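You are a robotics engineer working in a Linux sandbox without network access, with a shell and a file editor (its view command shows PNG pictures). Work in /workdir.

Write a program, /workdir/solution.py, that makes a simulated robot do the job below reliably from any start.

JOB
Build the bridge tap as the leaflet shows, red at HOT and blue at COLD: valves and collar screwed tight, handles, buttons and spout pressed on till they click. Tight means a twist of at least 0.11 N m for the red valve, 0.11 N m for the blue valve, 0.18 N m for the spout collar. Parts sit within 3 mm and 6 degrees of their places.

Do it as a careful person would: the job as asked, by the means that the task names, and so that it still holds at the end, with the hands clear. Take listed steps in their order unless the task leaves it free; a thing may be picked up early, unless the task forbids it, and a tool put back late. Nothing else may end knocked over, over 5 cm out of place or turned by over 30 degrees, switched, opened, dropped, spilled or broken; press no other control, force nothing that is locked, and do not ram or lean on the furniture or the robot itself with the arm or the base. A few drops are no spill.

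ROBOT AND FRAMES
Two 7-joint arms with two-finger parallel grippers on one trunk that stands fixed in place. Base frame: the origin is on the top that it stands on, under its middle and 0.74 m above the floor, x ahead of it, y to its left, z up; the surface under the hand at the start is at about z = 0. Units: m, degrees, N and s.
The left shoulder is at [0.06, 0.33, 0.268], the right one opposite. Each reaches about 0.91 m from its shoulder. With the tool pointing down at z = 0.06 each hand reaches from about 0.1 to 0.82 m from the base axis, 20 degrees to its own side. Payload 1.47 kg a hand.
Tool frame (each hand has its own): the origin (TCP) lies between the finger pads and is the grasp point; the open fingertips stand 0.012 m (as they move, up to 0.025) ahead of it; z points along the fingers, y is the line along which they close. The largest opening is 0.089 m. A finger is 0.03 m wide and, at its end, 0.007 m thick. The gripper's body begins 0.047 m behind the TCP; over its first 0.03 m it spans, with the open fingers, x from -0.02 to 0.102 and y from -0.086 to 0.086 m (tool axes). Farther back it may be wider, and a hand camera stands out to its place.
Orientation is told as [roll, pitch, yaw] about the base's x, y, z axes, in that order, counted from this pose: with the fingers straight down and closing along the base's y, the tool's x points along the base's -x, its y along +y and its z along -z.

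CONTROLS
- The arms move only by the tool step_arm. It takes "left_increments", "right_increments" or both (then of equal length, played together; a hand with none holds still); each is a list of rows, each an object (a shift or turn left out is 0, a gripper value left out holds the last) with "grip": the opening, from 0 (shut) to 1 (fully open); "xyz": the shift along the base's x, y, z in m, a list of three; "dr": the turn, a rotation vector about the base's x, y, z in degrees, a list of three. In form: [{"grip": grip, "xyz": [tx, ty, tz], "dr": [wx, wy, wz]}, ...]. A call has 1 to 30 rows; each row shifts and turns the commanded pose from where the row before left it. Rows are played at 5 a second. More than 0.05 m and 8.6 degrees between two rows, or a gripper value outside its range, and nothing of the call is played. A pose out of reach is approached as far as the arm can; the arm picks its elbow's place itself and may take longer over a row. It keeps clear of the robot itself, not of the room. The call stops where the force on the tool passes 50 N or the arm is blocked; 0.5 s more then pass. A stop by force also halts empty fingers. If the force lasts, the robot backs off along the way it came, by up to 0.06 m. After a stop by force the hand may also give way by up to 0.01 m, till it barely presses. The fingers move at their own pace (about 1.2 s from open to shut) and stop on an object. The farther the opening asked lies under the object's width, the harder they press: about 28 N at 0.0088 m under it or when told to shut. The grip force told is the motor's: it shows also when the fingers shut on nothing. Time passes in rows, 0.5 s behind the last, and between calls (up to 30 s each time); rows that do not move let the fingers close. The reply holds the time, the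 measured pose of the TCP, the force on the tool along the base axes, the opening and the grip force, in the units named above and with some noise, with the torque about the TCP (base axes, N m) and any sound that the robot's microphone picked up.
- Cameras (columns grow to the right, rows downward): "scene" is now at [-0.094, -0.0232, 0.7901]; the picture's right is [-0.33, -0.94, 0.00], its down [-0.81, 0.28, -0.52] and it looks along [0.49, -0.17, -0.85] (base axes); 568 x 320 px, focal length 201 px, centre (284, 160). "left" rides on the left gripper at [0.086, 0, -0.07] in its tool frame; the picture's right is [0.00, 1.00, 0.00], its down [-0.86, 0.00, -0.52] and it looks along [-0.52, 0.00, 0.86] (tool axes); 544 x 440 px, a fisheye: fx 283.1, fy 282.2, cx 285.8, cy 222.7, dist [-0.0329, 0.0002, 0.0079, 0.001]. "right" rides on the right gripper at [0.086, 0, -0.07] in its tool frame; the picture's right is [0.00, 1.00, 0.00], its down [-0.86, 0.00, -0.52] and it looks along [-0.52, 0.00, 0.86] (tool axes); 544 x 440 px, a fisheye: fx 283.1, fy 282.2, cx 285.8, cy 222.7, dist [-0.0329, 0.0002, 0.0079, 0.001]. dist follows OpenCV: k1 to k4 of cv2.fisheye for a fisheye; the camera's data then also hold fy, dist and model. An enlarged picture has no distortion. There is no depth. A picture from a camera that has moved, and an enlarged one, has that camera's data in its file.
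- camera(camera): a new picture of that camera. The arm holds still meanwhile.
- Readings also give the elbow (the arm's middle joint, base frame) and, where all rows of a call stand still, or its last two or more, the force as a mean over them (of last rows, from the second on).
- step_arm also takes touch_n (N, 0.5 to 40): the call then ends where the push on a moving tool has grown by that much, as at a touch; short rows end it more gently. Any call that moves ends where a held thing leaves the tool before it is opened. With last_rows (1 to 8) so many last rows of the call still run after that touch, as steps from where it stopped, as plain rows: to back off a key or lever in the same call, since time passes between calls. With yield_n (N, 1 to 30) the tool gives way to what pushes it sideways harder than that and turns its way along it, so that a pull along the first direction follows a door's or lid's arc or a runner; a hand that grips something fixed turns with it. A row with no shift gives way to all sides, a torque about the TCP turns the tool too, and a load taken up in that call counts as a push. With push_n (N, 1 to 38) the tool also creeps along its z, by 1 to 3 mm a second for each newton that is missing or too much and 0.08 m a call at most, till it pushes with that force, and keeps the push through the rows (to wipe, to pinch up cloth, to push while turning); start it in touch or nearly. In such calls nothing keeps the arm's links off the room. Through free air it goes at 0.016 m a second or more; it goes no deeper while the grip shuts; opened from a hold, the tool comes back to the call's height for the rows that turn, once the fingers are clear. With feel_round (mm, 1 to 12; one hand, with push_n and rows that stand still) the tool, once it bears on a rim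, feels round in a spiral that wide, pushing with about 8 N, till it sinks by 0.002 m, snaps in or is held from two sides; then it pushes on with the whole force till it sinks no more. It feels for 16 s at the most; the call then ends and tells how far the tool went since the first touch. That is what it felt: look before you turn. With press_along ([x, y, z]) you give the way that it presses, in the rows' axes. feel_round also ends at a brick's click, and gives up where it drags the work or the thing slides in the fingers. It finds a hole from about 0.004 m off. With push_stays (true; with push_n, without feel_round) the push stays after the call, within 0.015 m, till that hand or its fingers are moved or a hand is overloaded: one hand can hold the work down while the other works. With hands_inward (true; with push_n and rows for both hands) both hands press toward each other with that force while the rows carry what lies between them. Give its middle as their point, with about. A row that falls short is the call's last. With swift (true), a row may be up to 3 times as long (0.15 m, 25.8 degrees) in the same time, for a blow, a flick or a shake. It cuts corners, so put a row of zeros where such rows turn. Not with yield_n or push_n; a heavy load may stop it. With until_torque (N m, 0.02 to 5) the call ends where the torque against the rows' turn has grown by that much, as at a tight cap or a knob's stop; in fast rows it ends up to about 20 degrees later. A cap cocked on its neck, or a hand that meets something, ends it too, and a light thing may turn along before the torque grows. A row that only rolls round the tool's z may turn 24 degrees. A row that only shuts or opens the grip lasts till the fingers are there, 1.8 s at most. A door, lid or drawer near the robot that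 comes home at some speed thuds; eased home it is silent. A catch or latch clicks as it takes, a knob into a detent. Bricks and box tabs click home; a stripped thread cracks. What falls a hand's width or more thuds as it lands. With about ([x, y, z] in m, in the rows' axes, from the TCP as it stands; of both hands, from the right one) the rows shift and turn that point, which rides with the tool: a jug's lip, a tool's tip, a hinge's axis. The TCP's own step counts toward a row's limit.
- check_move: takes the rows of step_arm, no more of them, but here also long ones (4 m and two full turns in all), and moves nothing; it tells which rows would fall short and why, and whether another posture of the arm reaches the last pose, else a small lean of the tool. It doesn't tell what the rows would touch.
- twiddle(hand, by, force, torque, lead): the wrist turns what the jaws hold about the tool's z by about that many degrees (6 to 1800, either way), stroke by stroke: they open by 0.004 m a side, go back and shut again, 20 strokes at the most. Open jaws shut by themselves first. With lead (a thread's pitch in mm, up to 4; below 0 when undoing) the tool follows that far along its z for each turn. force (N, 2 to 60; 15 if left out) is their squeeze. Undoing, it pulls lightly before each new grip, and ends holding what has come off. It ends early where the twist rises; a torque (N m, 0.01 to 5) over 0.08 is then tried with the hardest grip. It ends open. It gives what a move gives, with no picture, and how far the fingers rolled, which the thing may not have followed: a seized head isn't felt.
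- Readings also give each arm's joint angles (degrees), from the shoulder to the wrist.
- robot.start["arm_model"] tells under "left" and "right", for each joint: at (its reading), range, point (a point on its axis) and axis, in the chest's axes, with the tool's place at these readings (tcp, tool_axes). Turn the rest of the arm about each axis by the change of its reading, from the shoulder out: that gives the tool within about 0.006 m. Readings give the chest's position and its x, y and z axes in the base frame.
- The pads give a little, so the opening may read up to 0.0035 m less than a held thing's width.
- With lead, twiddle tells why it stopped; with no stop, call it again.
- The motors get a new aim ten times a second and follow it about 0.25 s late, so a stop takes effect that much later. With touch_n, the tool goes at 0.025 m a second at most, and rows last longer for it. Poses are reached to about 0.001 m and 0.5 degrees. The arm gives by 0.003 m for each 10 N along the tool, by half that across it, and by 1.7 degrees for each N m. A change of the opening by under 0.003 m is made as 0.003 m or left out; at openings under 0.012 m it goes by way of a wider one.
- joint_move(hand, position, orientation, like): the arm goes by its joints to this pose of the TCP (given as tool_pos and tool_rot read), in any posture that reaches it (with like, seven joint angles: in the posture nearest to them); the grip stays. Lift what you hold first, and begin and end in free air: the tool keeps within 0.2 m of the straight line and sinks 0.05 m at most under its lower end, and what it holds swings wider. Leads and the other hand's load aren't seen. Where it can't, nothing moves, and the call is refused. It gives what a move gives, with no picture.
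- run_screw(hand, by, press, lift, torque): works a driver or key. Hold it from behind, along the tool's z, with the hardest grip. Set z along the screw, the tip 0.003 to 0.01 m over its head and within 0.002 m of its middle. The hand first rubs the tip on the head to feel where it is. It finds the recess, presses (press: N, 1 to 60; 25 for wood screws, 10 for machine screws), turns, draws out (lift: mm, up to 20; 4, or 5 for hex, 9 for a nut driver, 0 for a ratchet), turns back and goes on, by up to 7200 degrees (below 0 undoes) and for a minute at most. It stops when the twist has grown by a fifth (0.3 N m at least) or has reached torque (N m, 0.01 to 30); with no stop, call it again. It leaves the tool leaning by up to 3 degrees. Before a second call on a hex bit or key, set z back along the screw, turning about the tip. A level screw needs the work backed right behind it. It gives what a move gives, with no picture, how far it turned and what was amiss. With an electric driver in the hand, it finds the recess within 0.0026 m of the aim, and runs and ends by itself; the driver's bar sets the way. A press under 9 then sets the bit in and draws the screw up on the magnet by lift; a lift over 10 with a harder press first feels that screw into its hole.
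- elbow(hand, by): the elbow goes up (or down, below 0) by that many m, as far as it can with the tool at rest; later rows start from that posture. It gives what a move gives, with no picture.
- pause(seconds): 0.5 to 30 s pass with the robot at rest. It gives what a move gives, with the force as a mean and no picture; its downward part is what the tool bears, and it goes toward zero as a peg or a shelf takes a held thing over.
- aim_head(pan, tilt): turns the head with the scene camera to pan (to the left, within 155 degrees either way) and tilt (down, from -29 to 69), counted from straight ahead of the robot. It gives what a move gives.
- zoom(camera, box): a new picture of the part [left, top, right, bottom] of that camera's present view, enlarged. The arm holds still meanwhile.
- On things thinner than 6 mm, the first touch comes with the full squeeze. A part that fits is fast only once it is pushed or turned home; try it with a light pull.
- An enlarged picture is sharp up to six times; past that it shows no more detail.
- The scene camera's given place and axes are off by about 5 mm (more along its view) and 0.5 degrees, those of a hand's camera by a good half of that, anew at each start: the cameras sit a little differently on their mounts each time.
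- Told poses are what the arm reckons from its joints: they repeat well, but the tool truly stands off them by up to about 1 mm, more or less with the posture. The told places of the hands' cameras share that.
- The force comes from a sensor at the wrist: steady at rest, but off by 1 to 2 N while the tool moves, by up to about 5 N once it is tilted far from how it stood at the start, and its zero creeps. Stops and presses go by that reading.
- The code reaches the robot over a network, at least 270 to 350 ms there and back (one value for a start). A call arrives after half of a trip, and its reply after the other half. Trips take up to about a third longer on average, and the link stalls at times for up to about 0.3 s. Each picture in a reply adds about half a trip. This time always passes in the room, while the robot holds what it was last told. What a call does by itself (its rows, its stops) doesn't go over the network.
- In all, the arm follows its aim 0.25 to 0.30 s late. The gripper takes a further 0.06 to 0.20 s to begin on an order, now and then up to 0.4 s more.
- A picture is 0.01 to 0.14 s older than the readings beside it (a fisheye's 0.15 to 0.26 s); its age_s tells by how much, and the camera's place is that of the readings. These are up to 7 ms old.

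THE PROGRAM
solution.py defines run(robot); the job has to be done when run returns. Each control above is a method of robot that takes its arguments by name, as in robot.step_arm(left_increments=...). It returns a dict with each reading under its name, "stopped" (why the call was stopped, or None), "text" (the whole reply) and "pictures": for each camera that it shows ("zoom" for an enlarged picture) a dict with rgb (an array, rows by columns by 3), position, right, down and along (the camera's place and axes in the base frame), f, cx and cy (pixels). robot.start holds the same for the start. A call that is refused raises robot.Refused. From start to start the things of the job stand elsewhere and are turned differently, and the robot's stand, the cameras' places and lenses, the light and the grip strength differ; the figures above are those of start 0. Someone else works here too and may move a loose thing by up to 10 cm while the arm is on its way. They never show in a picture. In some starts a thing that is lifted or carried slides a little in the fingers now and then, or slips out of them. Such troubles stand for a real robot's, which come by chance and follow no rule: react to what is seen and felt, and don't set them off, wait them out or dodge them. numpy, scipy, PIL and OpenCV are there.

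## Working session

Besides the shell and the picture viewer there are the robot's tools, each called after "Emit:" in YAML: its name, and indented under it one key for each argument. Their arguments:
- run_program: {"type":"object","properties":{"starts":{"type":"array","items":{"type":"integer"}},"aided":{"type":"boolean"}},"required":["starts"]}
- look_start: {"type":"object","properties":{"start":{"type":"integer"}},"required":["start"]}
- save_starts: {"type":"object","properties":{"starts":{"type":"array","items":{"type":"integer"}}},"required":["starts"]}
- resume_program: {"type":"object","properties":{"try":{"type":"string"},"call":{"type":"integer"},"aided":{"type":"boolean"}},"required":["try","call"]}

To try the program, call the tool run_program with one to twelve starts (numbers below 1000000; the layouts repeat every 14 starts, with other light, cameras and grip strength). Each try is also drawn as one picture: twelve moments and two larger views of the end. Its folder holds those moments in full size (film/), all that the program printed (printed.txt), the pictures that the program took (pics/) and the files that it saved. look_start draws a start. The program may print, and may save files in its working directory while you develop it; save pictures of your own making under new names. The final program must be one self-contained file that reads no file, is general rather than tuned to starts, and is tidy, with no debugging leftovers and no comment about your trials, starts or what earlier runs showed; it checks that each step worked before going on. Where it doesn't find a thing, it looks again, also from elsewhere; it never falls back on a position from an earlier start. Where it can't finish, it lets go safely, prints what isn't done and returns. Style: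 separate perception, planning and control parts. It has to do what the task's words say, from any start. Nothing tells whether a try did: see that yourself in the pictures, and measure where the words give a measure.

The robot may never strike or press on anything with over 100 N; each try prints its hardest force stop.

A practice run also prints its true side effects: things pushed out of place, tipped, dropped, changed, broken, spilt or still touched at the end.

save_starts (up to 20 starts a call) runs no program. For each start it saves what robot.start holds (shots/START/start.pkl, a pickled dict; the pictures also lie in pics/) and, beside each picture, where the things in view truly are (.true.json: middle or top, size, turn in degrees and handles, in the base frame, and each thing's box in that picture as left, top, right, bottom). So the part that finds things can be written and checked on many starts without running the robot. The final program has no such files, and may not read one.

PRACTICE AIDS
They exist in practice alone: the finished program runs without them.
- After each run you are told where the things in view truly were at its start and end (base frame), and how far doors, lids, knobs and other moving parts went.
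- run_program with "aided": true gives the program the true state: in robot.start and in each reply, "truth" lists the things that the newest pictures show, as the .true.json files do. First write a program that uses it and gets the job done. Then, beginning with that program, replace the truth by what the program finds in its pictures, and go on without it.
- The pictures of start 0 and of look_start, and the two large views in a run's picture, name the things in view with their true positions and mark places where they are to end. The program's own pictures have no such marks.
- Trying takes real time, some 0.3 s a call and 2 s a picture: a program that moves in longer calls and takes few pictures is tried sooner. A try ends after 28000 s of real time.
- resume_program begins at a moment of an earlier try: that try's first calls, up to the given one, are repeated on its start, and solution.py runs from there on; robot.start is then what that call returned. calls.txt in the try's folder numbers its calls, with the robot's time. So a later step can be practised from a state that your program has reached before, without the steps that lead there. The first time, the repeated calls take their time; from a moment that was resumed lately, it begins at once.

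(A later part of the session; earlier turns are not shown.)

```bash
cd /workdir && wc -l src/* && cat mk.sh && cat src/a_head.py src/b_parts.py src/b_room.py
```

```text
   279 src/a_head.py
   220 src/b_parts.py
    50 src/b_room.py
   271 src/c_vision.py
    37 src/d_table.py
   252 src/d_zfind.py
   177 src/d_zworld.py
   180 src/e_arm.py
   119 src/f_plan.py
   167 src/g_grasp.py
    50 src/g_look.py
   203 src/h_control.py
   131 src/i_crew.py
   317 src/j_job.py
  2453 total
#!/bin/bash
cd /workdir; cat src/*.py "$@" > solution.py; python3 -m pyflakes solution.py 2>/dev/null | grep -v "redefinition of unused '_'"; python3 -c "compile(open('solution.py').read(),'s','exec')"
"""Builds the bridge tap: valves, shrouds, handles, buttons, bush, collar, spout.

The file has five parts: geometry, perception, planning, control and the job.
Lengths are in metres unless a name says otherwise; poses are 4 x 4 matrices.
"""
import contextlib
import functools
import itertools
import warnings
from dataclasses import dataclass

import cv2
import numpy as np
from scipy.spatial import ConvexHull
from scipy.spatial.distance import cdist
from scipy.spatial.transform import Rotation

MM = 0.001
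UP = np.array([0.0, 0.0, 1.0])
TOOL_DOWN = np.diag([-1.0, 1.0, -1.0])
HANDS = ("left", "right")
COLOURS = ("table", "copper", "wood", "brass", "red", "blue", "white", "paper", "dark")


class Trouble(Exception):
    """A step did not work; the text says why."""


class Refusal(Trouble):
    """The robot would not do a move."""


# ======================================================================
# GEOMETRY
# ======================================================================

def unit(v):
    v = np.asarray(v, float)
    return v / np.maximum(np.linalg.norm(v, axis=-1, keepdims=True), 1e-12)


def pose(position=(0, 0, 0), axes=None):
    T = np.eye(4)
    T[:3, 3] = position
    if axes is not None:
        T[:3, :3] = axes
    return T


def spin(axis, degrees):
    """The rotation matrix of a turn about an axis."""
    return Rotation.from_rotvec(unit(axis) * np.radians(degrees)).as_matrix()


def turned(axis, degrees):
    return pose(axes=spin(axis, degrees))


def inverse(T):
    return pose(-T[:3, :3].T @ T[:3, 3], T[:3, :3].T)


def apply(T, points):
    """Points carried by one pose, or by each of many."""
    if T.ndim == 3:
        return points @ T[:, :3, :3].transpose(0, 2, 1) + T[:, None, :3, 3]
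    return np.asarray(points, float) @ T[:3, :3].T + T[:3, 3]


def shifted(T, shift):
    return pose(T[:3, 3] + shift, T[:3, :3])


def raised(T, height):
    return shifted(T, UP * height)


def nudged(T, step):
    """T shifted by step[:3] and turned about its own origin by the rotation vector step[3:]; or by many steps."""
    moved = np.tile(T, step.shape[:-1] + (1, 1))
    moved[..., :3, :3] = Rotation.from_rotvec(step[..., 3:]).as_matrix() @ T[:3, :3]
    moved[..., :3, 3] += step[..., :3]
    return moved


def difference(goal, T):
    """The step with which nudged takes T to goal."""
    turn = Rotation.from_matrix(goal[:3, :3] @ T[:3, :3].T).as_rotvec()
    return np.r_[goal[:3, 3] - T[:3, 3], turn]


def axes_from(z, x):
    """Right-handed axes with this z and with x as near to the given one as can be."""
    z = unit(z)
    y = unit(np.cross(z, x))
    return np.column_stack([np.cross(y, z), y, z])


def level(degrees):
    """The level direction with this compass angle."""
    return np.array([np.cos(np.radians(degrees)), np.sin(np.radians(degrees)), 0.0])


def heading(v):
    return np.degrees(np.arctan2(v[1], v[0]))


def angle(a, b):
    return np.degrees(np.arccos(np.clip(unit(a) @ unit(b), -1, 1)))


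def wrap(degrees, period=360.0):
    return (degrees + period / 2) % period - period / 2


def apart(a, b):
    """The level distance between two points."""
    return float(np.hypot(a[0] - b[0], a[1] - b[1]))


class Lathe:
    """A body turned about z. Profiles are (radius, height) pairs in mm, from the foot up.

    A smooth one runs on into its neighbours and has no rims.
    """

    def __init__(self, outer, bore=None, sides=48, place=None, colour="copper", smooth=False):
        self.outer = np.array(outer, float) * MM
        solid = [(0, outer[0][1]), (0, outer[-1][1])]
        self.bore = np.array(bore or solid, float) * MM
        self.sides, self.colour, self.smooth = sides, colour, smooth
        self.place = np.eye(4) if place is None else place

    def rings(self, profile):
        a = np.arange(self.sides) * 2 * np.pi / self.sides
        return np.array([np.c_[r * np.cos(a), r * np.sin(a), np.full(self.sides, z)] for r, z in profile])

    def edges(self):
        """Both ends of each edge and the normals of the two faces that meet there."""
        profile = np.vstack([self.outer, self.bore[::-1]])
        rings = self.rings(profile)
        above, beside = np.roll(rings, -1, 0), np.roll(rings, -1, 1)
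        faces = unit(np.cross(np.roll(above, -1, 1) - rings, above - beside))
        round_ = profile[:, 0] > 0
        steep = (np.abs(np.roll(profile[:, 1], -1) - profile[:, 1]) > 1e-5) & round_
        hoops = [a[round_ & (not self.smooth)].reshape(-1, 3) for a in (rings, beside, faces, np.roll(faces, 1, 0))]
        seams = [a[steep].reshape(-1, 3) for a in (rings, above, faces, np.roll(faces, 1, 1))]
        return [np.vstack(pair) for pair in zip(hoops, seams)]

    def holds(self, p, skin):
        r = np.hypot(p[..., 0], p[..., 1])
        z = p[..., 2]
        inner = np.interp(z, self.bore[:, 1], self.bore[:, 0])
        return ((z > self.outer[0, 1] + skin) & (z < self.outer[-1, 1] - skin)
                & (r < np.interp(z, self.outer[:, 1], self.outer[:, 0]) - skin)
                & ((r > inner + skin) | (inner == 0)))

    def hides(self, points, eye):
        """Which points this piece hides from an eye; all in the piece's own frame."""
        low, high = self.outer[[0, -1], 1]
        rays, towards = unit(eye - points), UP * (low + high) / 2 - points
        nearest = (towards * rays).sum(1)
        inside = self.outer[:, 0].max() ** 2 + (high - low) ** 2 / 4 - (towards ** 2).sum(1) + nearest ** 2
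        half = np.sqrt(np.maximum(inside, 0))
        first, last = np.maximum(nearest - half, 0.0005), np.minimum(nearest + half, np.linalg.norm(eye - points, axis=1))
        met = last > first
        depth = first[met, None] + (last - first)[met, None] * np.linspace(0, 1, 28) ** 1.5
        met[met] = self.holds(points[met, None] + rays[met, None] * depth[..., None], 0.0003).any(1)
        return met

    def lumps(self):
        """Point sets whose convex hulls make up the body."""
        rings = self.rings(self.outer)[:, ::max(1, self.sides // 24)]
        return [rings[i:i + 2].reshape(-1, 3) for i in range(len(rings) - 1)]

    def block(self):
        """The pose, half sizes and corner radius of a rounded box around the body."""
        low, high = self.outer[[0, -1], 1]
        return self.place @ pose(UP * (low + high) / 2), (0, 0, (high - low) / 2), self.outer[:, 0].max()


class Prism:
    """A convex outline (anticlockwise, mm) drawn out along z between two heights."""

    def __init__(self, outline, low, high, place=None, colour="wood"):
        self.outline = np.array(outline, float) * MM
        self.low, self.high = min(low, high) * MM, max(low, high) * MM
        side = unit(np.roll(self.outline, -1, 0) - self.outline)
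        self.normals = np.c_[side[:, 1], -side[:, 0], np.zeros(len(side))]
        self.faces = np.vstack([self.normals, UP, -UP])
        self.bounds = np.r_[(self.outline * self.normals[:, :2]).sum(1), self.high, -self.low]
        self.place = np.eye(4) if place is None else place
        self.colour = colour

    def ring(self, z):
        return np.c_[self.outline, np.full(len(self.outline), z)]

    def edges(self):
        foot, top, up = self.ring(self.low), self.ring(self.high), np.tile(UP, (len(self.outline), 1))
        return [np.vstack(column) for column in zip(
            (foot, np.roll(foot, -1, 0), self.normals, -up), (top, np.roll(top, -1, 0), self.normals, up),
            (foot, top, self.normals, np.roll(self.normals, 1, 0)))]

    def holds(self, p, skin):
        return (p @ self.faces.T < self.bounds - skin).all(-1)

    def hides(self, points, eye):
        rate = (eye - points) @ self.faces.T + 1e-12
        share = (self.bounds - 0.0003 - points @ self.faces.T) / rate
        return np.where(rate < 0, share, 0).max(1, initial=0) < np.where(rate > 0, share, 1).min(1, initial=1)

    def lumps(self):
        return [np.vstack([self.ring(self.low), self.ring(self.high)])]

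    def block(self):
        low, high = np.r_[self.outline.min(0), self.low], np.r_[self.outline.max(0), self.high]
        return self.place @ pose((low + high) / 2), (high - low) / 2, 0.0


def rectangle(x0, x1, y0, y1, corner=0.0):
    """The outline of a rectangle, with rounded corners if a radius is given."""
    centres = ((x1 - corner, y1 - corner), (x0 + corner, y1 - corner),
               (x0 + corner, y0 + corner), (x1 - corner, y0 + corner))
    return [(x, y) + corner * level(90 * k + a)[:2]
            for k, (x, y) in enumerate(centres) for a in ((0, 30, 60, 90) if corner else (0,))]


class Shape:
    """A rigid thing made of pieces, with sample points along all of its edges."""

    def __init__(self, pieces, spacing=0.0015):
        self.pieces = pieces
        rows = []
        for piece in pieces:
            start, end, left, right = piece.edges()
            count = np.maximum(1, (np.linalg.norm(end - start, axis=1) / spacing + 0.13).astype(int))
            edge = np.repeat(np.arange(len(count)), count)
            along = np.concatenate([(np.arange(n) + 0.5) / n for n in count])[:, None]
            axes = piece.place[:3, :3].T
            rows.append((apply(piece.place, start[edge] * (1 - along) + end[edge] * along),
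                         unit(end - start)[edge] @ axes, left[edge] @ axes, right[edge] @ axes))
        self.points, self.tangents, self.left, self.right = (np.concatenate(column) for column in zip(*rows))
        self.sharp = (self.left * self.right).sum(1) < np.cos(np.radians(38))
        self.lumps = [(apply(p.place, lump), p.colour) for p in pieces for lump in p.lumps()]
        self.colours = sorted({piece.colour for piece in pieces})
        self.blocks = [piece.block() for piece in pieces]
        self.cloud = np.vstack([lump for lump, _ in self.lumps])
        self.middle = (self.cloud.min(0) + self.cloud.max(0)) / 2
        self.radius = np.linalg.norm(self.cloud - self.middle, axis=1).max()

    def skin(self):
        """Points spread over the surface, their normals and colours, and the area that each stands for."""
        hulls = [(ConvexHull(lump, qhull_options="QJ"), colour) for lump, colour in self.lumps]
        corners = np.vstack([hull.points[hull.simplices] for hull, _ in hulls])
        normals = np.vstack([hull.equations[:, :3] for hull, _ in hulls])
        colours = np.concatenate([np.full(len(hull.simplices), COLOURS.index(c)) for hull, c in hulls])
        areas = np.linalg.norm(np.cross(corners[:, 1] - corners[:, 0], corners[:, 2] - corners[:, 0]), axis=1) / 2
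        face = np.searchsorted(np.cumsum(areas), (np.arange(8000) + 0.5) / 8000 * areas.sum())
        points = np.einsum("nk,nki->ni", np.random.default_rng(0).dirichlet((1, 1, 1), len(face)), corners[face])
        true = np.flatnonzero(self.holds(points - 0.0005 * normals[face], 0)
                              & ~self.holds(points + 0.0005 * normals[face], 0))
        kept = true[np.linspace(0, len(true) - 1, 840).astype(int)]
        return points[kept], normals[face[kept]], colours[face[kept]], areas.sum() * len(true) / 8000 / len(kept)

    def holds(self, points, skin):
        """Which points are inside by more than skin."""
        return np.any([piece.holds(apply(inverse(piece.place), points), skin) for piece in self.pieces], axis=0)

    def hides(self, points, eye):
        """Which points this shape hides from an eye; all in the shape's own frame."""
        hidden = np.zeros(len(points), bool)
        near = np.linalg.norm(np.cross(self.middle - points, unit(eye - points)), axis=1) < self.radius
        for piece in self.pieces if near.any() else ():
            into, rest = inverse(piece.place), near & ~hidden
            hidden[rest] = piece.hides(apply(into, points[rest]), apply(into, eye))
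        return hidden


def fingertip(gap):
    """How far the fingertips stand ahead of the TCP at an opening."""
    return float(np.sqrt(0.055 ** 2 - (gap / 2 - 0.009) ** 2) - 0.0302)


@functools.lru_cache(maxsize=64)
def fingers_shape(gap):
    """The ends of both fingers at an opening, in the tool frame."""
    half, tip, flat = gap / 2 / MM, fingertip(gap) / MM, turned((1, 0, 0), 90)
    layers = ((rectangle(-14.73, 14.73, tip - 38.5, tip - 1.15, 2.8), 0, 2),
              (rectangle(-16.1, 16.1, tip - 40, tip, 3.9), 2, 6.9),
              (rectangle(-8, 8, tip - 38, tip - 11.5), 6.9, 13.9))
    return Shape([Prism(face, side * (half + inner), side * (half + outer), flat, "dark")
                  for side in (-1, 1) for face, inner, outer in layers], 0.001)


def valve_shape(colour):
    return Shape([Lathe([(7.6, 0), (8.9, 1.4), (8.9, 20)], colour=colour),
                  Lathe([(13.88, 20), (13.88, 30.3)], sides=6, colour="brass"),
                  Lathe([(9.4, 30.3), (9.4, 42)], colour=colour),
                  Lathe([(4, 42), (4, 65), (3, 66)], sides=24, colour="brass")])


def handle_shape():
    ball = [(5.65 * np.cos(a), 24.2 + 5.65 * np.sin(a)) for a in np.radians([-35, -10, 10, 30, 50, 70, 89])]
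    arms = [Lathe([(3.6, 9), (3.6, 20)] + ball, sides=24,
                  place=turned(UP, 90 * k) @ pose((0, 0, 0.012), spin((0, 1, 0), 90))) for k in range(4)]
    return Shape([Lathe([(10, 0), (10, 22)], [(0, 0), (0, 16), (6.3, 16), (6.3, 20.75), (7.6, 22)])] + arms)


def button_shape(colour):
    return Shape([Lathe([(5.5, 0), (5.5, 5.6)], colour=colour),
                  Lathe([(9.5, 5.6), (9.5, 13.6), (8.2, 15.5)], colour=colour)])


def shroud_shape():
    return Shape([Lathe([(19.6, 0), (19.6, 3), (18.5, 5.5), (18.5, 20.8), (16.9, 26), (14, 29.5), (9, 31)],
                        [(4.7, 0), (4.7, 31)])])


def bush_shape():
    return Shape([Lathe([(12.6, 0), (12.6, 15.5), (15, 15.5), (15, 25)], [(9.3, 0), (9.3, 23.8), (10.5, 25)],
                        colour="white")])


def collar_shape():
    return Shape([Lathe([(20.9, 0), (20.9, 25.3)], [(16.5, 0), (16.5, 19.5), (9.55, 19.5), (9.55, 23.6), (11.2, 25.3)])])


def tube(points, radius):
    """A bent pipe along points given in mm."""
    points = np.array(points, float)
    return [Lathe([(radius, 0), (radius, np.linalg.norm(b - a))], sides=24, smooth=True,
                  place=pose(a * MM, axes_from(b - a, (0, 1, 0)))) for a, b in zip(points, points[1:])]


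def spout_shape():
    bow = [(50 - 50 * np.cos(a), 0, 105.5 + 50 * np.sin(a)) for a in np.radians(np.arange(0, 181, 15))]
    return Shape([Lathe([(6.8, 0), (8.7, 2.6), (8.7, 30)], colour="brass"), Lathe([(13.4, 30), (13.4, 34), (11, 46)])]
                 + tube([(0, 0, 46)] + bow + [(100, 0, 92.5)], 10.95)
                 + [Lathe([(11.8, 78.5), (11.8, 92.5)], place=pose((0.1, 0, 0)))], 0.002)


def tap_shape():
    pieces = [Prism(rectangle(-50, 50, -145, 145), 0, 29.5),
              Lathe([(19, 83.7), (19, 117.4)], [(0, 83.7), (0, 100), (13, 100), (13, 117.4)]),
              Lathe([(16, 117.4), (16, 129.6)], [(13, 117.4), (13, 128.7), (14.4, 129.6)], colour="brass")]
    for side in (-1, 1):
        foot = pose((0, side * 0.09, 0))
        pieces += [Lathe([(26, 29.5), (26, 31.5), (12.8, 40.5), (12.8, 83.5)], place=foot),
                   Lathe([(20, 83.5), (20, 115)], [(0, 83.5), (0, 92), (9.55, 92), (9.55, 113.25), (11.15, 115)],
                         place=foot),
                   Prism(rectangle(-48, -30, -21, 21), 29.4, 29.6, foot, "paper"),
                   Lathe([(10, 18), (10, 72)], sides=24, place=pose((0, 0, 0.094), spin((1, 0, 0), 90 * side)))]
    return Shape(pieces, 0.002)


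def leaflet_shape():
    front = pose((-0.0965, 0, 0), spin((0, 1, 0), 29.7))
    return Shape([Prism(rectangle(0, 2, -210, 210), 0, 304, front, "paper"),
                  Prism(rectangle(-95, 97, -210, 210), 0, 2, colour="paper")], 0.005)


def mast_shape():
    """The robot's own camera mast, in the base frame."""
    lean = pose((-0.005, 0, 0.115), spin((0, 1, 0), -9.8))
    return Shape([Lathe([(54, 0), (54, 70)], colour="dark"), Lathe([(33, 70), (33, 95)], colour="dark"),
                  Prism(rectangle(-118, 71, -33, 33), 93, 119, colour="dark"),
                  Lathe([(23, 0), (23, 600)], place=lean, colour="dark"),
                  Lathe([(80, 590), (80, 740)], place=lean, colour="dark")], 0.02)


def stretch(*corners):
    """Points 1 mm apart along a line through corners given as (x, z) in mm."""
    corners = np.array([(x, 0, z) for x, z in corners], float)
    return np.vstack([np.linspace(a, b, round(np.linalg.norm(b - a)), endpoint=False)
                      for a, b in zip(corners, corners[1:])] + [corners[-1]]) * MM


@dataclass(frozen=True, eq=False)
class Hold:
    """Where the fingers may take a part.

    The pads close on a line and must cover so many of its points; their opening is then between
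    least and width. They close along the y of one of the frames, or square to the part's axis if there are none.
    """
    least: float
    width: float
    line: np.ndarray
    cover: int
    frames: tuple = ()


def about_axis(*turns):
    return tuple(spin(UP, turn) for turn in turns)


@dataclass(eq=False)
class Kind:
    """A sort of thing.

    period is the turn about its axis after which it looks the same (0 if it is round), rests are
    the pairs of tilt (about y) and roll (about its axis) in which it is set out, and falls those
    in which it may lie after a fall. bed is the block that it may stand in; a block's hole is
    where the foot of such a part is.
    """
    name: str
    shape: Shape
    period: float
    holds: tuple = ()
    rests: tuple = ((0, 0),)
    falls: tuple = ()
    count: int = 1
    bed: object = None
    hole: tuple = None


@dataclass(eq=False)
class Thing:
    """A thing at a pose; trust tells how well it was seen there, and is above 1 if beyond doubt."""
    kind: Kind
    place: np.ndarray
    trust: float = 0.0

    @property
    def screen(self):
        return self.kind.shape, self.place

    @property
    def middle(self):
        return apply(self.place, self.kind.shape.middle)


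@dataclass(eq=False)
class Seat:
    """Where a part goes on the tap: side is 1 at HOT, -1 at COLD and 0 between them.

    The heights are those of the part's foot when it is just clear of its seat, when it rests
    loosely in it and when it is home. A screwed part has a pitch and the twist that makes it tight.
    """
    kind: Kind
    side: int
    mouth: float
    rest: float
    home: float
    clicks: bool = False
    pitch: float = 0.0
    tight: float = 0.0

    @property
    def name(self):
        return self.kind.name + ("", " at HOT", " at COLD")[self.side]


MAST = mast_shape()
TAP = Kind("tap", tap_shape(), 180)
LEAFLET = Kind("leaflet", leaflet_shape(), 360)
VALVE_BLOCK = Kind("valve block", Shape([Prism(rectangle(-55, 55, -25, 25), 0, 20)], 0.003), 180,
                   hole=(0.028, 0, 0.008))
SPOUT_BLOCK = Kind("spout block", Shape([Prism(rectangle(-60, 60, -35, 35), 0, 40)], 0.003), 180,
                   hole=(0.031, 0, 0.01))
BY_HEXAGON = Hold(0.024, 0.0278, stretch((0, 20.5), (0, 29.5)), 6, about_axis(*range(0, 360, 15)))
BY_THREAD = Hold(0.0178, 0.0178, stretch((0, 2), (0, 19)), 6)
BY_ENDS = Hold(0.064, 0.067, np.outer((0, 0.066), UP), 2,
               tuple(spin(UP, 30 + turn) @ spin((1, 0, 0), 90 + skew + flip)
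                     for turn in (0, 60, 120) for skew in (0, -7, 7, -14, 14, -21, 21) for flip in (0, 180)))
BY_HEAD = Hold(0.019, 0.019, stretch((0, 6.5), (0, 13.5)), 4)
BY_BALLS = Hold(0.044, 0.0455, stretch((0, 11), (0, 13)), 3, about_axis(45, 135, 225, 315))
BY_PIPE = Hold(0.022, 0.022, stretch((0, 45), (0, 110), (3.8, 129), (14.6, 145.4), (31, 156)), 20,
               about_axis(0, 90, 180, 270))
RED_VALVE, BLUE_VALVE = (Kind(f"{colour} valve", valve_shape(colour), 60, (BY_HEXAGON, BY_ENDS, BY_THREAD),
                              rests=((0, 0), (90, 30)), bed=VALVE_BLOCK) for colour in ("red", "blue"))
RED_BUTTON, BLUE_BUTTON = (Kind(f"{colour} index button", button_shape(colour), 0, (BY_HEAD,),
                                falls=((90, 0), (180, 0))) for colour in ("red", "blue"))
SHROUD = Kind("valve shroud", shroud_shape(), 0, (Hold(0.037, 0.0375, stretch((0, 7), (0, 21)), 9),),
              falls=((93, 0), (180, 0)), count=2)
HANDLE = Kind("cross handle", handle_shape(), 90, (BY_BALLS,), falls=((180, 0),), count=2)
BUSH = Kind("nylon bush", bush_shape(), 0, (Hold(0.03, 0.03, stretch((0, 16), (0, 25)), 6),),
            falls=((81, 0), (180, 0)))
COLLAR = Kind("spout collar", collar_shape(), 0, (Hold(0.0412, 0.0418, stretch((0, 1), (0, 25)), 12),),
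              falls=((90, 0), (180, 0)))
SPOUT = Kind("swan neck spout", spout_shape(), 360, (BY_PIPE,), falls=((90, 90), (90, -90)), bed=SPOUT_BLOCK)
BLOCKS = (SPOUT_BLOCK, VALVE_BLOCK)
PARTS = (SPOUT, RED_VALVE, BLUE_VALVE, HANDLE, COLLAR, SHROUD, BUSH, RED_BUTTON, BLUE_BUTTON)
PILLAR_SPACING = 0.09

# The steps of the leaflet, in its order.
SEATS = (Seat(RED_VALVE, 1, 0.115, 0.101, 0.095, pitch=0.002, tight=0.11),
         Seat(BLUE_VALVE, -1, 0.115, 0.101, 0.095, pitch=0.002, tight=0.11),
         Seat(SHROUD, 1, 0.161, 0.115, 0.115),
         Seat(SHROUD, -1, 0.161, 0.115, 0.115),
         Seat(HANDLE, 1, 0.161, 0.151, 0.1498, clicks=True),
         Seat(HANDLE, -1, 0.161, 0.151, 0.1498, clicks=True),
         Seat(RED_BUTTON, 1, 0.172, 0.1682, 0.167, clicks=True),
         Seat(BLUE_BUTTON, -1, 0.172, 0.1682, 0.167, clicks=True),
         Seat(BUSH, 0, 0.1296, 0.114, 0.114),
         Seat(COLLAR, 0, 0.139, 0.1245, 0.12, pitch=0.0015, tight=0.18),
         Seat(SPOUT, 0, 0.1453, 0.1165, 0.1155, clicks=True))


class Obstacles:
    """Rounded boxes to keep clear of."""

    def __init__(self, blocks):
        places, halves, corners = (np.array(column) for column in zip(*blocks))
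        self.centres, self.axes, self.halves, self.corners = places[:, :3, 3], places[:, :3, :3], halves, corners
        self.radii = np.linalg.norm(halves, axis=1) + corners

    def clearance(self, spheres, far=0.04):
        """How far each sphere is from the nearest box; far at the most."""
        flat = spheres.reshape(-1, 4)
        low, high = (flat[:, :3] - flat[:, 3:]).min(0, initial=9), (flat[:, :3] + flat[:, 3:]).max(0, initial=-9)
        near = np.flatnonzero(np.linalg.norm(np.clip(self.centres, low, high) - self.centres, axis=1) < self.radii + far)
        i, k = np.nonzero(cdist(flat[:, :3], self.centres[near]) < flat[:, 3:] + self.radii[near] + far)
        k = near[k]
        q = np.abs(np.einsum("ni,nij->nj", flat[i, :3] - self.centres[k], self.axes[k])) - self.halves[k]
        side = np.hypot(*np.maximum(q[:, :2], 0).T) + np.minimum(q[:, :2].max(1), 0) - self.corners[k]
        gap = np.hypot(np.maximum(side, 0), np.maximum(q[:, 2], 0)) + np.minimum(np.maximum(side, q[:, 2]), 0)
        least = np.full(len(flat), far)
        np.minimum.at(least, i, gap - flat[i, 3])
        return least.reshape(spheres.shape[:-1])


class Table:
    """The table top: x runs towards the wall behind it."""

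    def __init__(self, place, depth, width):
        self.place, self.half = place, np.array([depth, width]) / 2

    def inside(self, points):
        """How far points are within the table's edges."""
        return (self.half - np.abs(apply(inverse(self.place), points)[..., :2])).min(-1)

    def cells(self, spacing):
        """Points spread evenly over the top."""
        x, y = (np.arange(spacing - half, half - spacing / 2, spacing) for half in self.half)
        return apply(self.place, np.stack(np.meshgrid(x, y, [0.0]), -1).reshape(-1, 3))

    def blocks(self):
        """The top itself, the wall behind it and whatever stands at its ends."""
        x, y = self.half
        return [(self.place @ pose(centre), half, 0.0) for centre, half in (
            ((0, 0, -0.5), (2, 2, 0.5)), ((x + 0.48, 0, 1), (0.5, 2, 1)),
            ((0, y + 0.55, 0), (2, 0.5, 0.2)), ((0, -y - 0.55, 0), (2, 0.5, 0.2)))]


def blocks_of(things):
    return [(thing.place @ place, half, corner) for thing in things for place, half, corner in thing.kind.shape.blocks]
```

```bash
cd /workdir && cat src/c_vision.py src/d_table.py
```

```text
# ======================================================================
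# PERCEPTION
# ======================================================================

# Each colour as a stretch between two pairs of colour ratios, counted from the table's, and its width.
HUES = {"table": ((0, 0), (0.1, 0.07), 0.08), "copper": ((0.12, -0.03), (0.72, 0.19), 0.075),
        "wood": ((0.22, 0.11), (0.42, 0.2), 0.065), "brass": ((0.15, 0.13), (0.4, 0.36), 0.12),
        "red": ((0.75, 0), (1.7, 0.13), 0.17), "blue": ((-0.15, -0.24), (-0.8, -0.52), 0.17),
        "white": ((0.02, -0.08), (0.16, 0), 0.08), "paper": ((0.1, -0.04), (0.24, 0.06), 0.075)}


class View:
    """A picture without distortion, with its camera's pose (x right, y down, z along).

    body holds spheres that covered the robot when it was taken, screens the shapes and poses
    of the fingers in front of the camera, and ground the tone that the table has for this camera.
    """

    def __init__(self, picture, camera, body=np.zeros((0, 4)), screens=(), ground=None):
        self.rgb, self.camera, self.body, self.screens = picture["rgb"], camera, body, tuple(screens)
        self.f, self.centre = picture["f"], np.array([picture["cx"], picture["cy"]]) - 0.5
        self.size, self.ground, self.slopes = np.array(self.rgb.shape[1::-1]), ground, {}

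    @property
    def eye(self):
        return self.camera[:3, 3]

    def tones(self):
        """Brightness and two colour ratios, on a log scale so that shade matters little."""
        log = cv2.GaussianBlur(np.log(self.rgb.astype(np.float32) + 24), (0, 0), 0.8)
        r, g, b = np.moveaxis(log, 2, 0)
        return np.dstack([(r + g + b) / 3 * 0.6, (r - g) * 1.3, (g - b) * 0.7]).astype(np.float32)

    def likeness(self):
        """For each pixel and each of the colours, how much it looks like it: 0 to 1."""
        light, ratios = self.tones[..., 0] - self.ground[0], self.tones[..., 1:] - self.ground[1:]
        maps = {"dark": np.clip(-(light + 0.45) / 0.15, 0, 1)}
        for colour, (start, end, width) in HUES.items():
            off, run = ratios - np.float32(start), np.float32(end) - np.float32(start)
            off -= np.clip(off @ run / (run @ run), 0, 1)[..., None] * run
            maps[colour] = 1 / (1 + ((off[..., 0] ** 2 + off[..., 1] ** 2) / width ** 2) ** 2)
        around = cv2.medianBlur(np.uint8(np.clip(light * 100 + 128, 0, 255)), 2 * min(int(0.035 * self.f / self.eye[2]), 120) + 1)
        bright = np.clip((light - (around.astype(np.float32) - 128) / 100 - 0.03) / 0.07, 0, 1)
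        maps["table"] = np.maximum(maps["table"] * (1 - 0.8 * bright), 0.5 * maps["dark"])
        for metal in ("copper", "brass"):
            maps[metal] = np.maximum(maps[metal], 0.9 * bright * maps["white"])
        maps["paper"] = np.maximum(maps["paper"], 0.6 * (1 - maps["table"]))
        maps["white"] = np.maximum(maps["white"] * (0.6 + 0.4 * bright) * (1 - maps["dark"]), 0.9 * maps["table"])
        return np.dstack([maps[colour] for colour in COLOURS]).astype(np.float32)

    def slope(self, blur):
        """The change of the tones along columns and rows over a distance of so many pixels."""
        blur = float(max(1, round(blur)))
        if blur not in self.slopes:
            soft = cv2.GaussianBlur(self.tones, (0, 0), blur)
            self.slopes[blur] = np.stack(np.gradient(soft, axis=(1, 0)), 2) * 2.5 * blur
        return self.slopes[blur]

    def blind(self):
        """Where the robot's arms and its mast are in the picture."""
        pixels = np.stack(np.meshgrid(*(np.arange(1.5, n, 4) for n in self.size)), -1)
        mask = blocked(self.eye, self.rays(pixels), self.body + (0, 0, 0, 0.003)).astype(np.uint8)
        mask = cv2.resize(mask, tuple(self.size), interpolation=cv2.INTER_NEAREST)
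        return silhouette(self, MAST, np.eye(4), mask) > 0

    def sees(self, pixels):
        """Which pixels are in the picture and not on the robot."""
        return self.shows(pixels) & ~self.read(self.blind, pixels)

    def commonest_tone(self, pixels):
        tones = self.read(self.tones, pixels[::1 + len(pixels) // 1000])
        alike = cdist(tones * (0.1, 1, 1), tones * (0.1, 1, 1)) < 0.05
        return np.median(tones[alike[alike.sum(1).argmax()]], axis=0)

    def project(self, points):
        p = (np.asarray(points) - self.eye) @ self.camera[:3, :3]
        return self.centre + self.f * p[..., :2] / np.maximum(p[..., 2:], 0.005)

    def rays(self, pixels):
        xy = (np.asarray(pixels, float) - self.centre) / self.f
        return unit(np.concatenate([xy, np.ones_like(xy[..., :1])], -1) @ self.camera[:3, :3].T)

    def on_level(self, pixels, z):
        """Where these pixels lie if they are at this height."""
        rays = self.rays(pixels)
        return self.eye + rays * (z - self.eye[2]) / np.minimum(rays[..., 2:], -1e-3)

    def shows(self, pixels):
        column, row = pixels[..., 0], pixels[..., 1]
        return (column > 2) & (row > 2) & (column < self.size[0] - 3) & (row < self.size[1] - 3)

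    def scale(self, point):
        """Pixels for each metre at this point."""
        return self.f / max((point - self.eye) @ self.camera[:3, 2], 0.02)

    def read(self, image, pixels):
        """The values of an image at the nearest pixels."""
        whole = np.clip(pixels + 0.5, 0, self.size - 1).astype(int)
        return image[whole[..., 1], whole[..., 0]]

    def sample(self, image, pixels):
        """The values of an image between pixels."""
        pixels = pixels.astype(np.float32)
        return cv2.remap(image, pixels[..., 0], pixels[..., 1], cv2.INTER_LINEAR,
                         borderMode=cv2.BORDER_REPLICATE)


def blocked(eye, rays, spheres):
    """Which rays from an eye pass through one of the spheres."""
    towards = spheres[:, :3] - eye
    distance = np.linalg.norm(towards, axis=1)
    outside = distance > spheres[:, 3] + 0.012
    cones = np.sqrt(1 - (spheres[outside, 3] / distance[outside]) ** 2)
    return (rays @ unit(towards[outside]).T > cones).any(-1)


def stitched(views):
    """One view made of several that were taken from one place, with their exposures evened out."""
    first = views[0]
    corners = np.vstack([first.project(view.eye + view.rays([(3, 3), view.size - 4])) for view in views])
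    low = np.sort(corners, 0)[len(corners) // 4 - 1]
    size = tuple((np.sort(corners, 0)[-len(corners) // 4] - low).astype(int))
    whole, filled = np.zeros(size[::-1] + (3,), np.float32), np.zeros(size[::-1], bool)
    for view in views:
        ratio = first.f / view.f
        warp = np.c_[np.eye(2) * ratio, first.centre - low - ratio * view.centre]
        part = cv2.warpAffine(view.rgb.astype(np.float32) + 1, warp, size, borderValue=(np.nan,) * 3)
        here = np.isfinite(part).all(2)
        if (here & filled).any():
            part *= np.median(whole[here & filled] / part[here & filled], axis=0)
        whole[here & ~filled] = part[here & ~filled]
        filled |= here
    cx, cy = first.centre - low + 0.5
    return View({"rgb": whole, "f": first.f, "cx": cx, "cy": cy}, first.camera, first.body, first.screens, first.ground)


def silhouette(view, shape, T, canvas=None, colour=None):
    """Marks the pixels that a shape covers, or its pieces of one colour."""
    canvas = np.zeros(view.rgb.shape[:2], np.uint8) if canvas is None else canvas
    for lump in (apply(T, lump) for lump, its in shape.lumps if colour in (None, its)):
        depth = (lump - view.eye) @ view.camera[:3, 2] - 0.01
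        ahead = depth > 0
        if not ahead.any() or np.linalg.norm(lump.mean(0) - view.eye) < np.ptp(lump, axis=0).min() / 2:
            continue
        share = (depth[ahead, None] / (depth[ahead, None] - depth[~ahead]))[..., None]
        cuts = lump[ahead, None] * (1 - share) + lump[~ahead] * share
        corners = view.project(np.vstack([lump[ahead], cuts.reshape(-1, 3)]))
        cv2.fillConvexPoly(canvas, cv2.convexHull((corners * 8).astype(np.int32)), 1, shift=3)
    return canvas


def unhidden(view, points, screens):
    """Which points the view shows, with neither the robot nor one of these shapes before them."""
    index = np.flatnonzero(view.sees(view.project(points)))
    for shape, place in (*screens, *view.screens):
        into = inverse(place)
        index = index[~shape.hides(apply(into, points[index]), apply(into, view.eye))]
    return index


class Trace:
    """The edges that a shape at a pose makes in a view, kept in a frame that can then be moved."""

    def __init__(self, view, shape, T, screens=(), frame=None, most=300):
        sight = apply(inverse(T), view.eye) - shape.points
        left, right = (shape.left * sight).sum(1) > 0, (shape.right * sight).sum(1) > 0
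        index = np.flatnonzero((left != right) | (shape.sharp & left))
        index = index[view.sees(view.project(apply(T, shape.points[index])))]
        index = index[::1 + len(index) // (2 * most)]
        index = index[unhidden(view, apply(T, shape.points[index]), ((shape, T), *screens))]
        local = np.eye(4) if frame is None else inverse(frame) @ T
        self.view, self.scale = view, view.scale(apply(T, shape.middle))
        self.points, self.tangents = apply(local, shape.points[index]), shape.tangents[index] @ local[:3, :3].T

    def __len__(self):
        return len(self.points)

    def keep(self, chosen):
        self.points, self.tangents = self.points[chosen], self.tangents[chosen]
        return self

    def pixels(self, T):
        return self.view.project(apply(T, self.points))

    def drawn(self, T):
        """The pixels of the edges and their normals there, for one pose of the frame or for many."""
        pixels = self.pixels(T)
        along = unit(self.view.project(apply(T, self.points + self.tangents * 1e-4)) - pixels)
        return pixels, along[..., ::-1] * (-1, 1)

    def support(self, T, blur):
        """How well the picture's edges, blurred by a length, bear out each point: 0 to 1."""
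        pixels, normals = self.drawn(T)
        slope = self.view.read(self.view.slope(blur * self.scale), pixels)
        across = (slope[..., 0, :] * normals[..., :1] + slope[..., 1, :] * normals[..., 1:]) ** 2
        along = (slope[..., 0, :] * normals[..., 1:] - slope[..., 1, :] * normals[..., :1]) ** 2
        return across.sum(-1) / (across.sum(-1) + 4 * along.sum(-1) + 0.01)

    def nearest_edges(self, T, reach):
        """For each point the offset (pixels) of the likeliest edge within reach, and its weight."""
        pixels, normals = self.drawn(T)
        offsets = np.arange(-np.ceil(reach) - 2, np.ceil(reach) + 3)
        line, along = pixels[:, None] + normals[:, None] * offsets[:, None], normals[:, None, ::-1] * (1, -1)
        tones = sum(self.view.sample(self.view.tones, line + along * s) for s in (-1.2, 0, 1.2)) / 3
        strength = np.linalg.norm(tones[:, 2:] - tones[:, :-2], axis=2)
        before, middle, after = strength[:, :-2], strength[:, 1:-1], strength[:, 2:]
        merit = np.where((middle >= before) & (middle > after), middle / (middle + 0.06), 0)
        best = (merit * np.exp(-0.7 * (offsets[2:-2] / reach) ** 2)).argmax(1)
        a, b, c, merit = (values[np.arange(len(best)), best] for values in (before, middle, after, merit))
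        fraction = np.clip(0.5 * (a - c) / np.minimum(a - 2 * b + c, -1e-9), -0.5, 0.5)
        return offsets[2:-2][best] + fraction, np.where(b > 0.018, merit, 0)


def best_supported(traces, poses, blur, penalties=0.0):
    """The one of many poses at which the traces lie best on edges."""
    batches = np.array_split(np.asarray(poses), 1 + len(poses) // 500)
    sums = [sum(trace.support(batch, blur).sum(1) for trace in traces) for batch in batches]
    return poses[(np.concatenate(sums) - penalties).argmax()]


def fit(traces, place, count, reaches):
    """Moves the traces' frame till they lie on edges; gives its pose and the share of points that do.

    place turns count numbers into a pose; each number is expected to stay within about 1.
    """
    traces, numbers, share = [trace for trace in traces if len(trace)], np.zeros(count), 0.0
    for reach in reaches if traces else ():
        T, rows = place(numbers), []
        moved = [place(numbers + step) for step in np.eye(count) * 0.01]
        for trace in traces:
            span = max(2.0, reach * trace.scale)
            pixels, normals = trace.drawn(T)
            slopes = ((trace.pixels(np.array(moved)) - pixels) * normals).sum(2).T / 0.01
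            rows.append((*trace.nearest_edges(T, span), slopes, np.full(len(trace), span / 3)))
        offsets, merits, J, spread = (np.concatenate(column) for column in zip(*rows))
        step = np.zeros(count)
        for _ in range(6):
            weights = merits / (1 + ((offsets - J @ step) / spread) ** 2) ** 2 / (4 * spread) ** 2
            step = np.linalg.solve(J.T * weights @ J + np.eye(count), J.T * weights @ offsets - numbers)
        numbers = numbers + step
        share = float(np.mean((np.abs(offsets - J @ step) < 1.5 * spread) & (merits > 0.3)))
    return place(numbers), share


def freed(T, shifts=(), turns=(), about=(0, 0, 0)):
    """A place function for fit: T may shift along vectors and turn by rotation vectors (degrees) about a point."""
    steps = np.array([np.r_[v, 0, 0, 0] for v in shifts] + [np.r_[0, 0, 0, np.radians(v)] for v in turns])
    pivot = pose(about)
    return (lambda numbers: nudged(T @ pivot, numbers @ steps) @ inverse(pivot)), len(steps)


def finger_trace(picture, mount, gap):
    """The outline of the fingertips against what is behind them, in the tool frame."""
    view, shape = View(picture, mount), fingers_shape(gap)
    view.blind = np.zeros(view.rgb.shape[:2], bool)
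    trace = Trace(view, shape, np.eye(4), most=600)
    pixels, normals = trace.drawn(np.eye(4))
    covered = view.read(silhouette(view, shape, np.eye(4)), pixels[:, None] + normals[:, None] * [[-2.5], [2.5]])
    return trace.keep((covered[:, 0] != covered[:, 1]) & (trace.points[:, 2] > fingertip(gap) - 0.024))


def true_mount(mount, shots):
    """Where a camera truly sits on its hand, from pictures of the fingers and their openings."""
    traces, axes = [finger_trace(picture, mount, gap) for picture, gap in shots], mount[:3, :3].T
    shifts = np.array(list(itertools.product(range(-8, 9), range(-8, 9), range(-18, 19, 2)))) * MM @ axes
    T = best_supported(traces, np.array([pose(shift) for shift in shifts]), 0.0006)
    T, share = fit(traces, *freed(T, axes * 0.004, axes * 0.25, mount[:3, 3]), (0.003, 0.002, 0.001, 0.0006, 0.0004))
    return inverse(T) @ mount, share
def longest_gain(values):
    """The first and last index of the run of values with the greatest sum."""
    sums = np.r_[0, np.cumsum(values)]
    last = int((sums - np.minimum.accumulate(sums)).argmax())
    return int(sums[:last + 1].argmin()), max(last - 1, 0)


def find_table(view, feet):
    """The table top: the rectangle that has the colour seen around the robot's mast, and that its feet stand on."""
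    axis = np.arange(-1.5, 1.5, 0.01)
    grid = np.stack(np.meshgrid(axis, axis, [0.0], indexing="ij"), -1)[:, :, 0]
    near = view.project(grid[np.hypot(grid[..., 0] - 0.15, grid[..., 1]) < 0.3])
    tone = view.commonest_tone(near[view.sees(near)])
    alike = np.linalg.norm((view.tones - tone) * (0.1, 1, 1), axis=2) < 0.085
    evidence = np.where(view.blind, 0, np.where(alike, 1, -0.7)).astype(np.float32)

    def best_at(yaw):
        pixels = view.project(grid @ spin(UP, yaw).T)
        cells = view.sample(evidence, pixels) * view.shows(pixels) - 0.02
        y0, y1 = 120, 180
        for _ in range(3):
            x0, x1 = longest_gain(cells[:, y0:y1 + 1].sum(1))
            y0, y1 = longest_gain(cells[x0:x1 + 1].sum(0))
        return cells[x0:x1 + 1, y0:y1 + 1].sum(), yaw, axis[[x0, y0]], axis[[x1, y1]]

    yaw = max((best_at(yaw) for yaw in range(-45, 45, 3)), key=lambda found: found[0])[1]
    _, yaw, low, high = max((best_at(yaw + d / 2) for d in range(-5, 6)), key=lambda found: found[0])
    if (high - low).min() < 0.3:
        raise Trouble("the table was not found")
    feet = (feet @ spin(UP, yaw))[:, :2]
    low, high = np.minimum(low, feet.min(0) - 0.1), np.maximum(high, feet.max(0) + 0.1)
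    centre, (depth, width) = spin(UP, yaw) @ np.r_[(low + high) / 2, 0], high - low + 0.01
    if depth > width:
        yaw, depth, width = yaw + 90, width, depth
    return Table(pose(centre, spin(UP, yaw if level(yaw) @ centre > 0 else yaw + 180)), depth, width)
```

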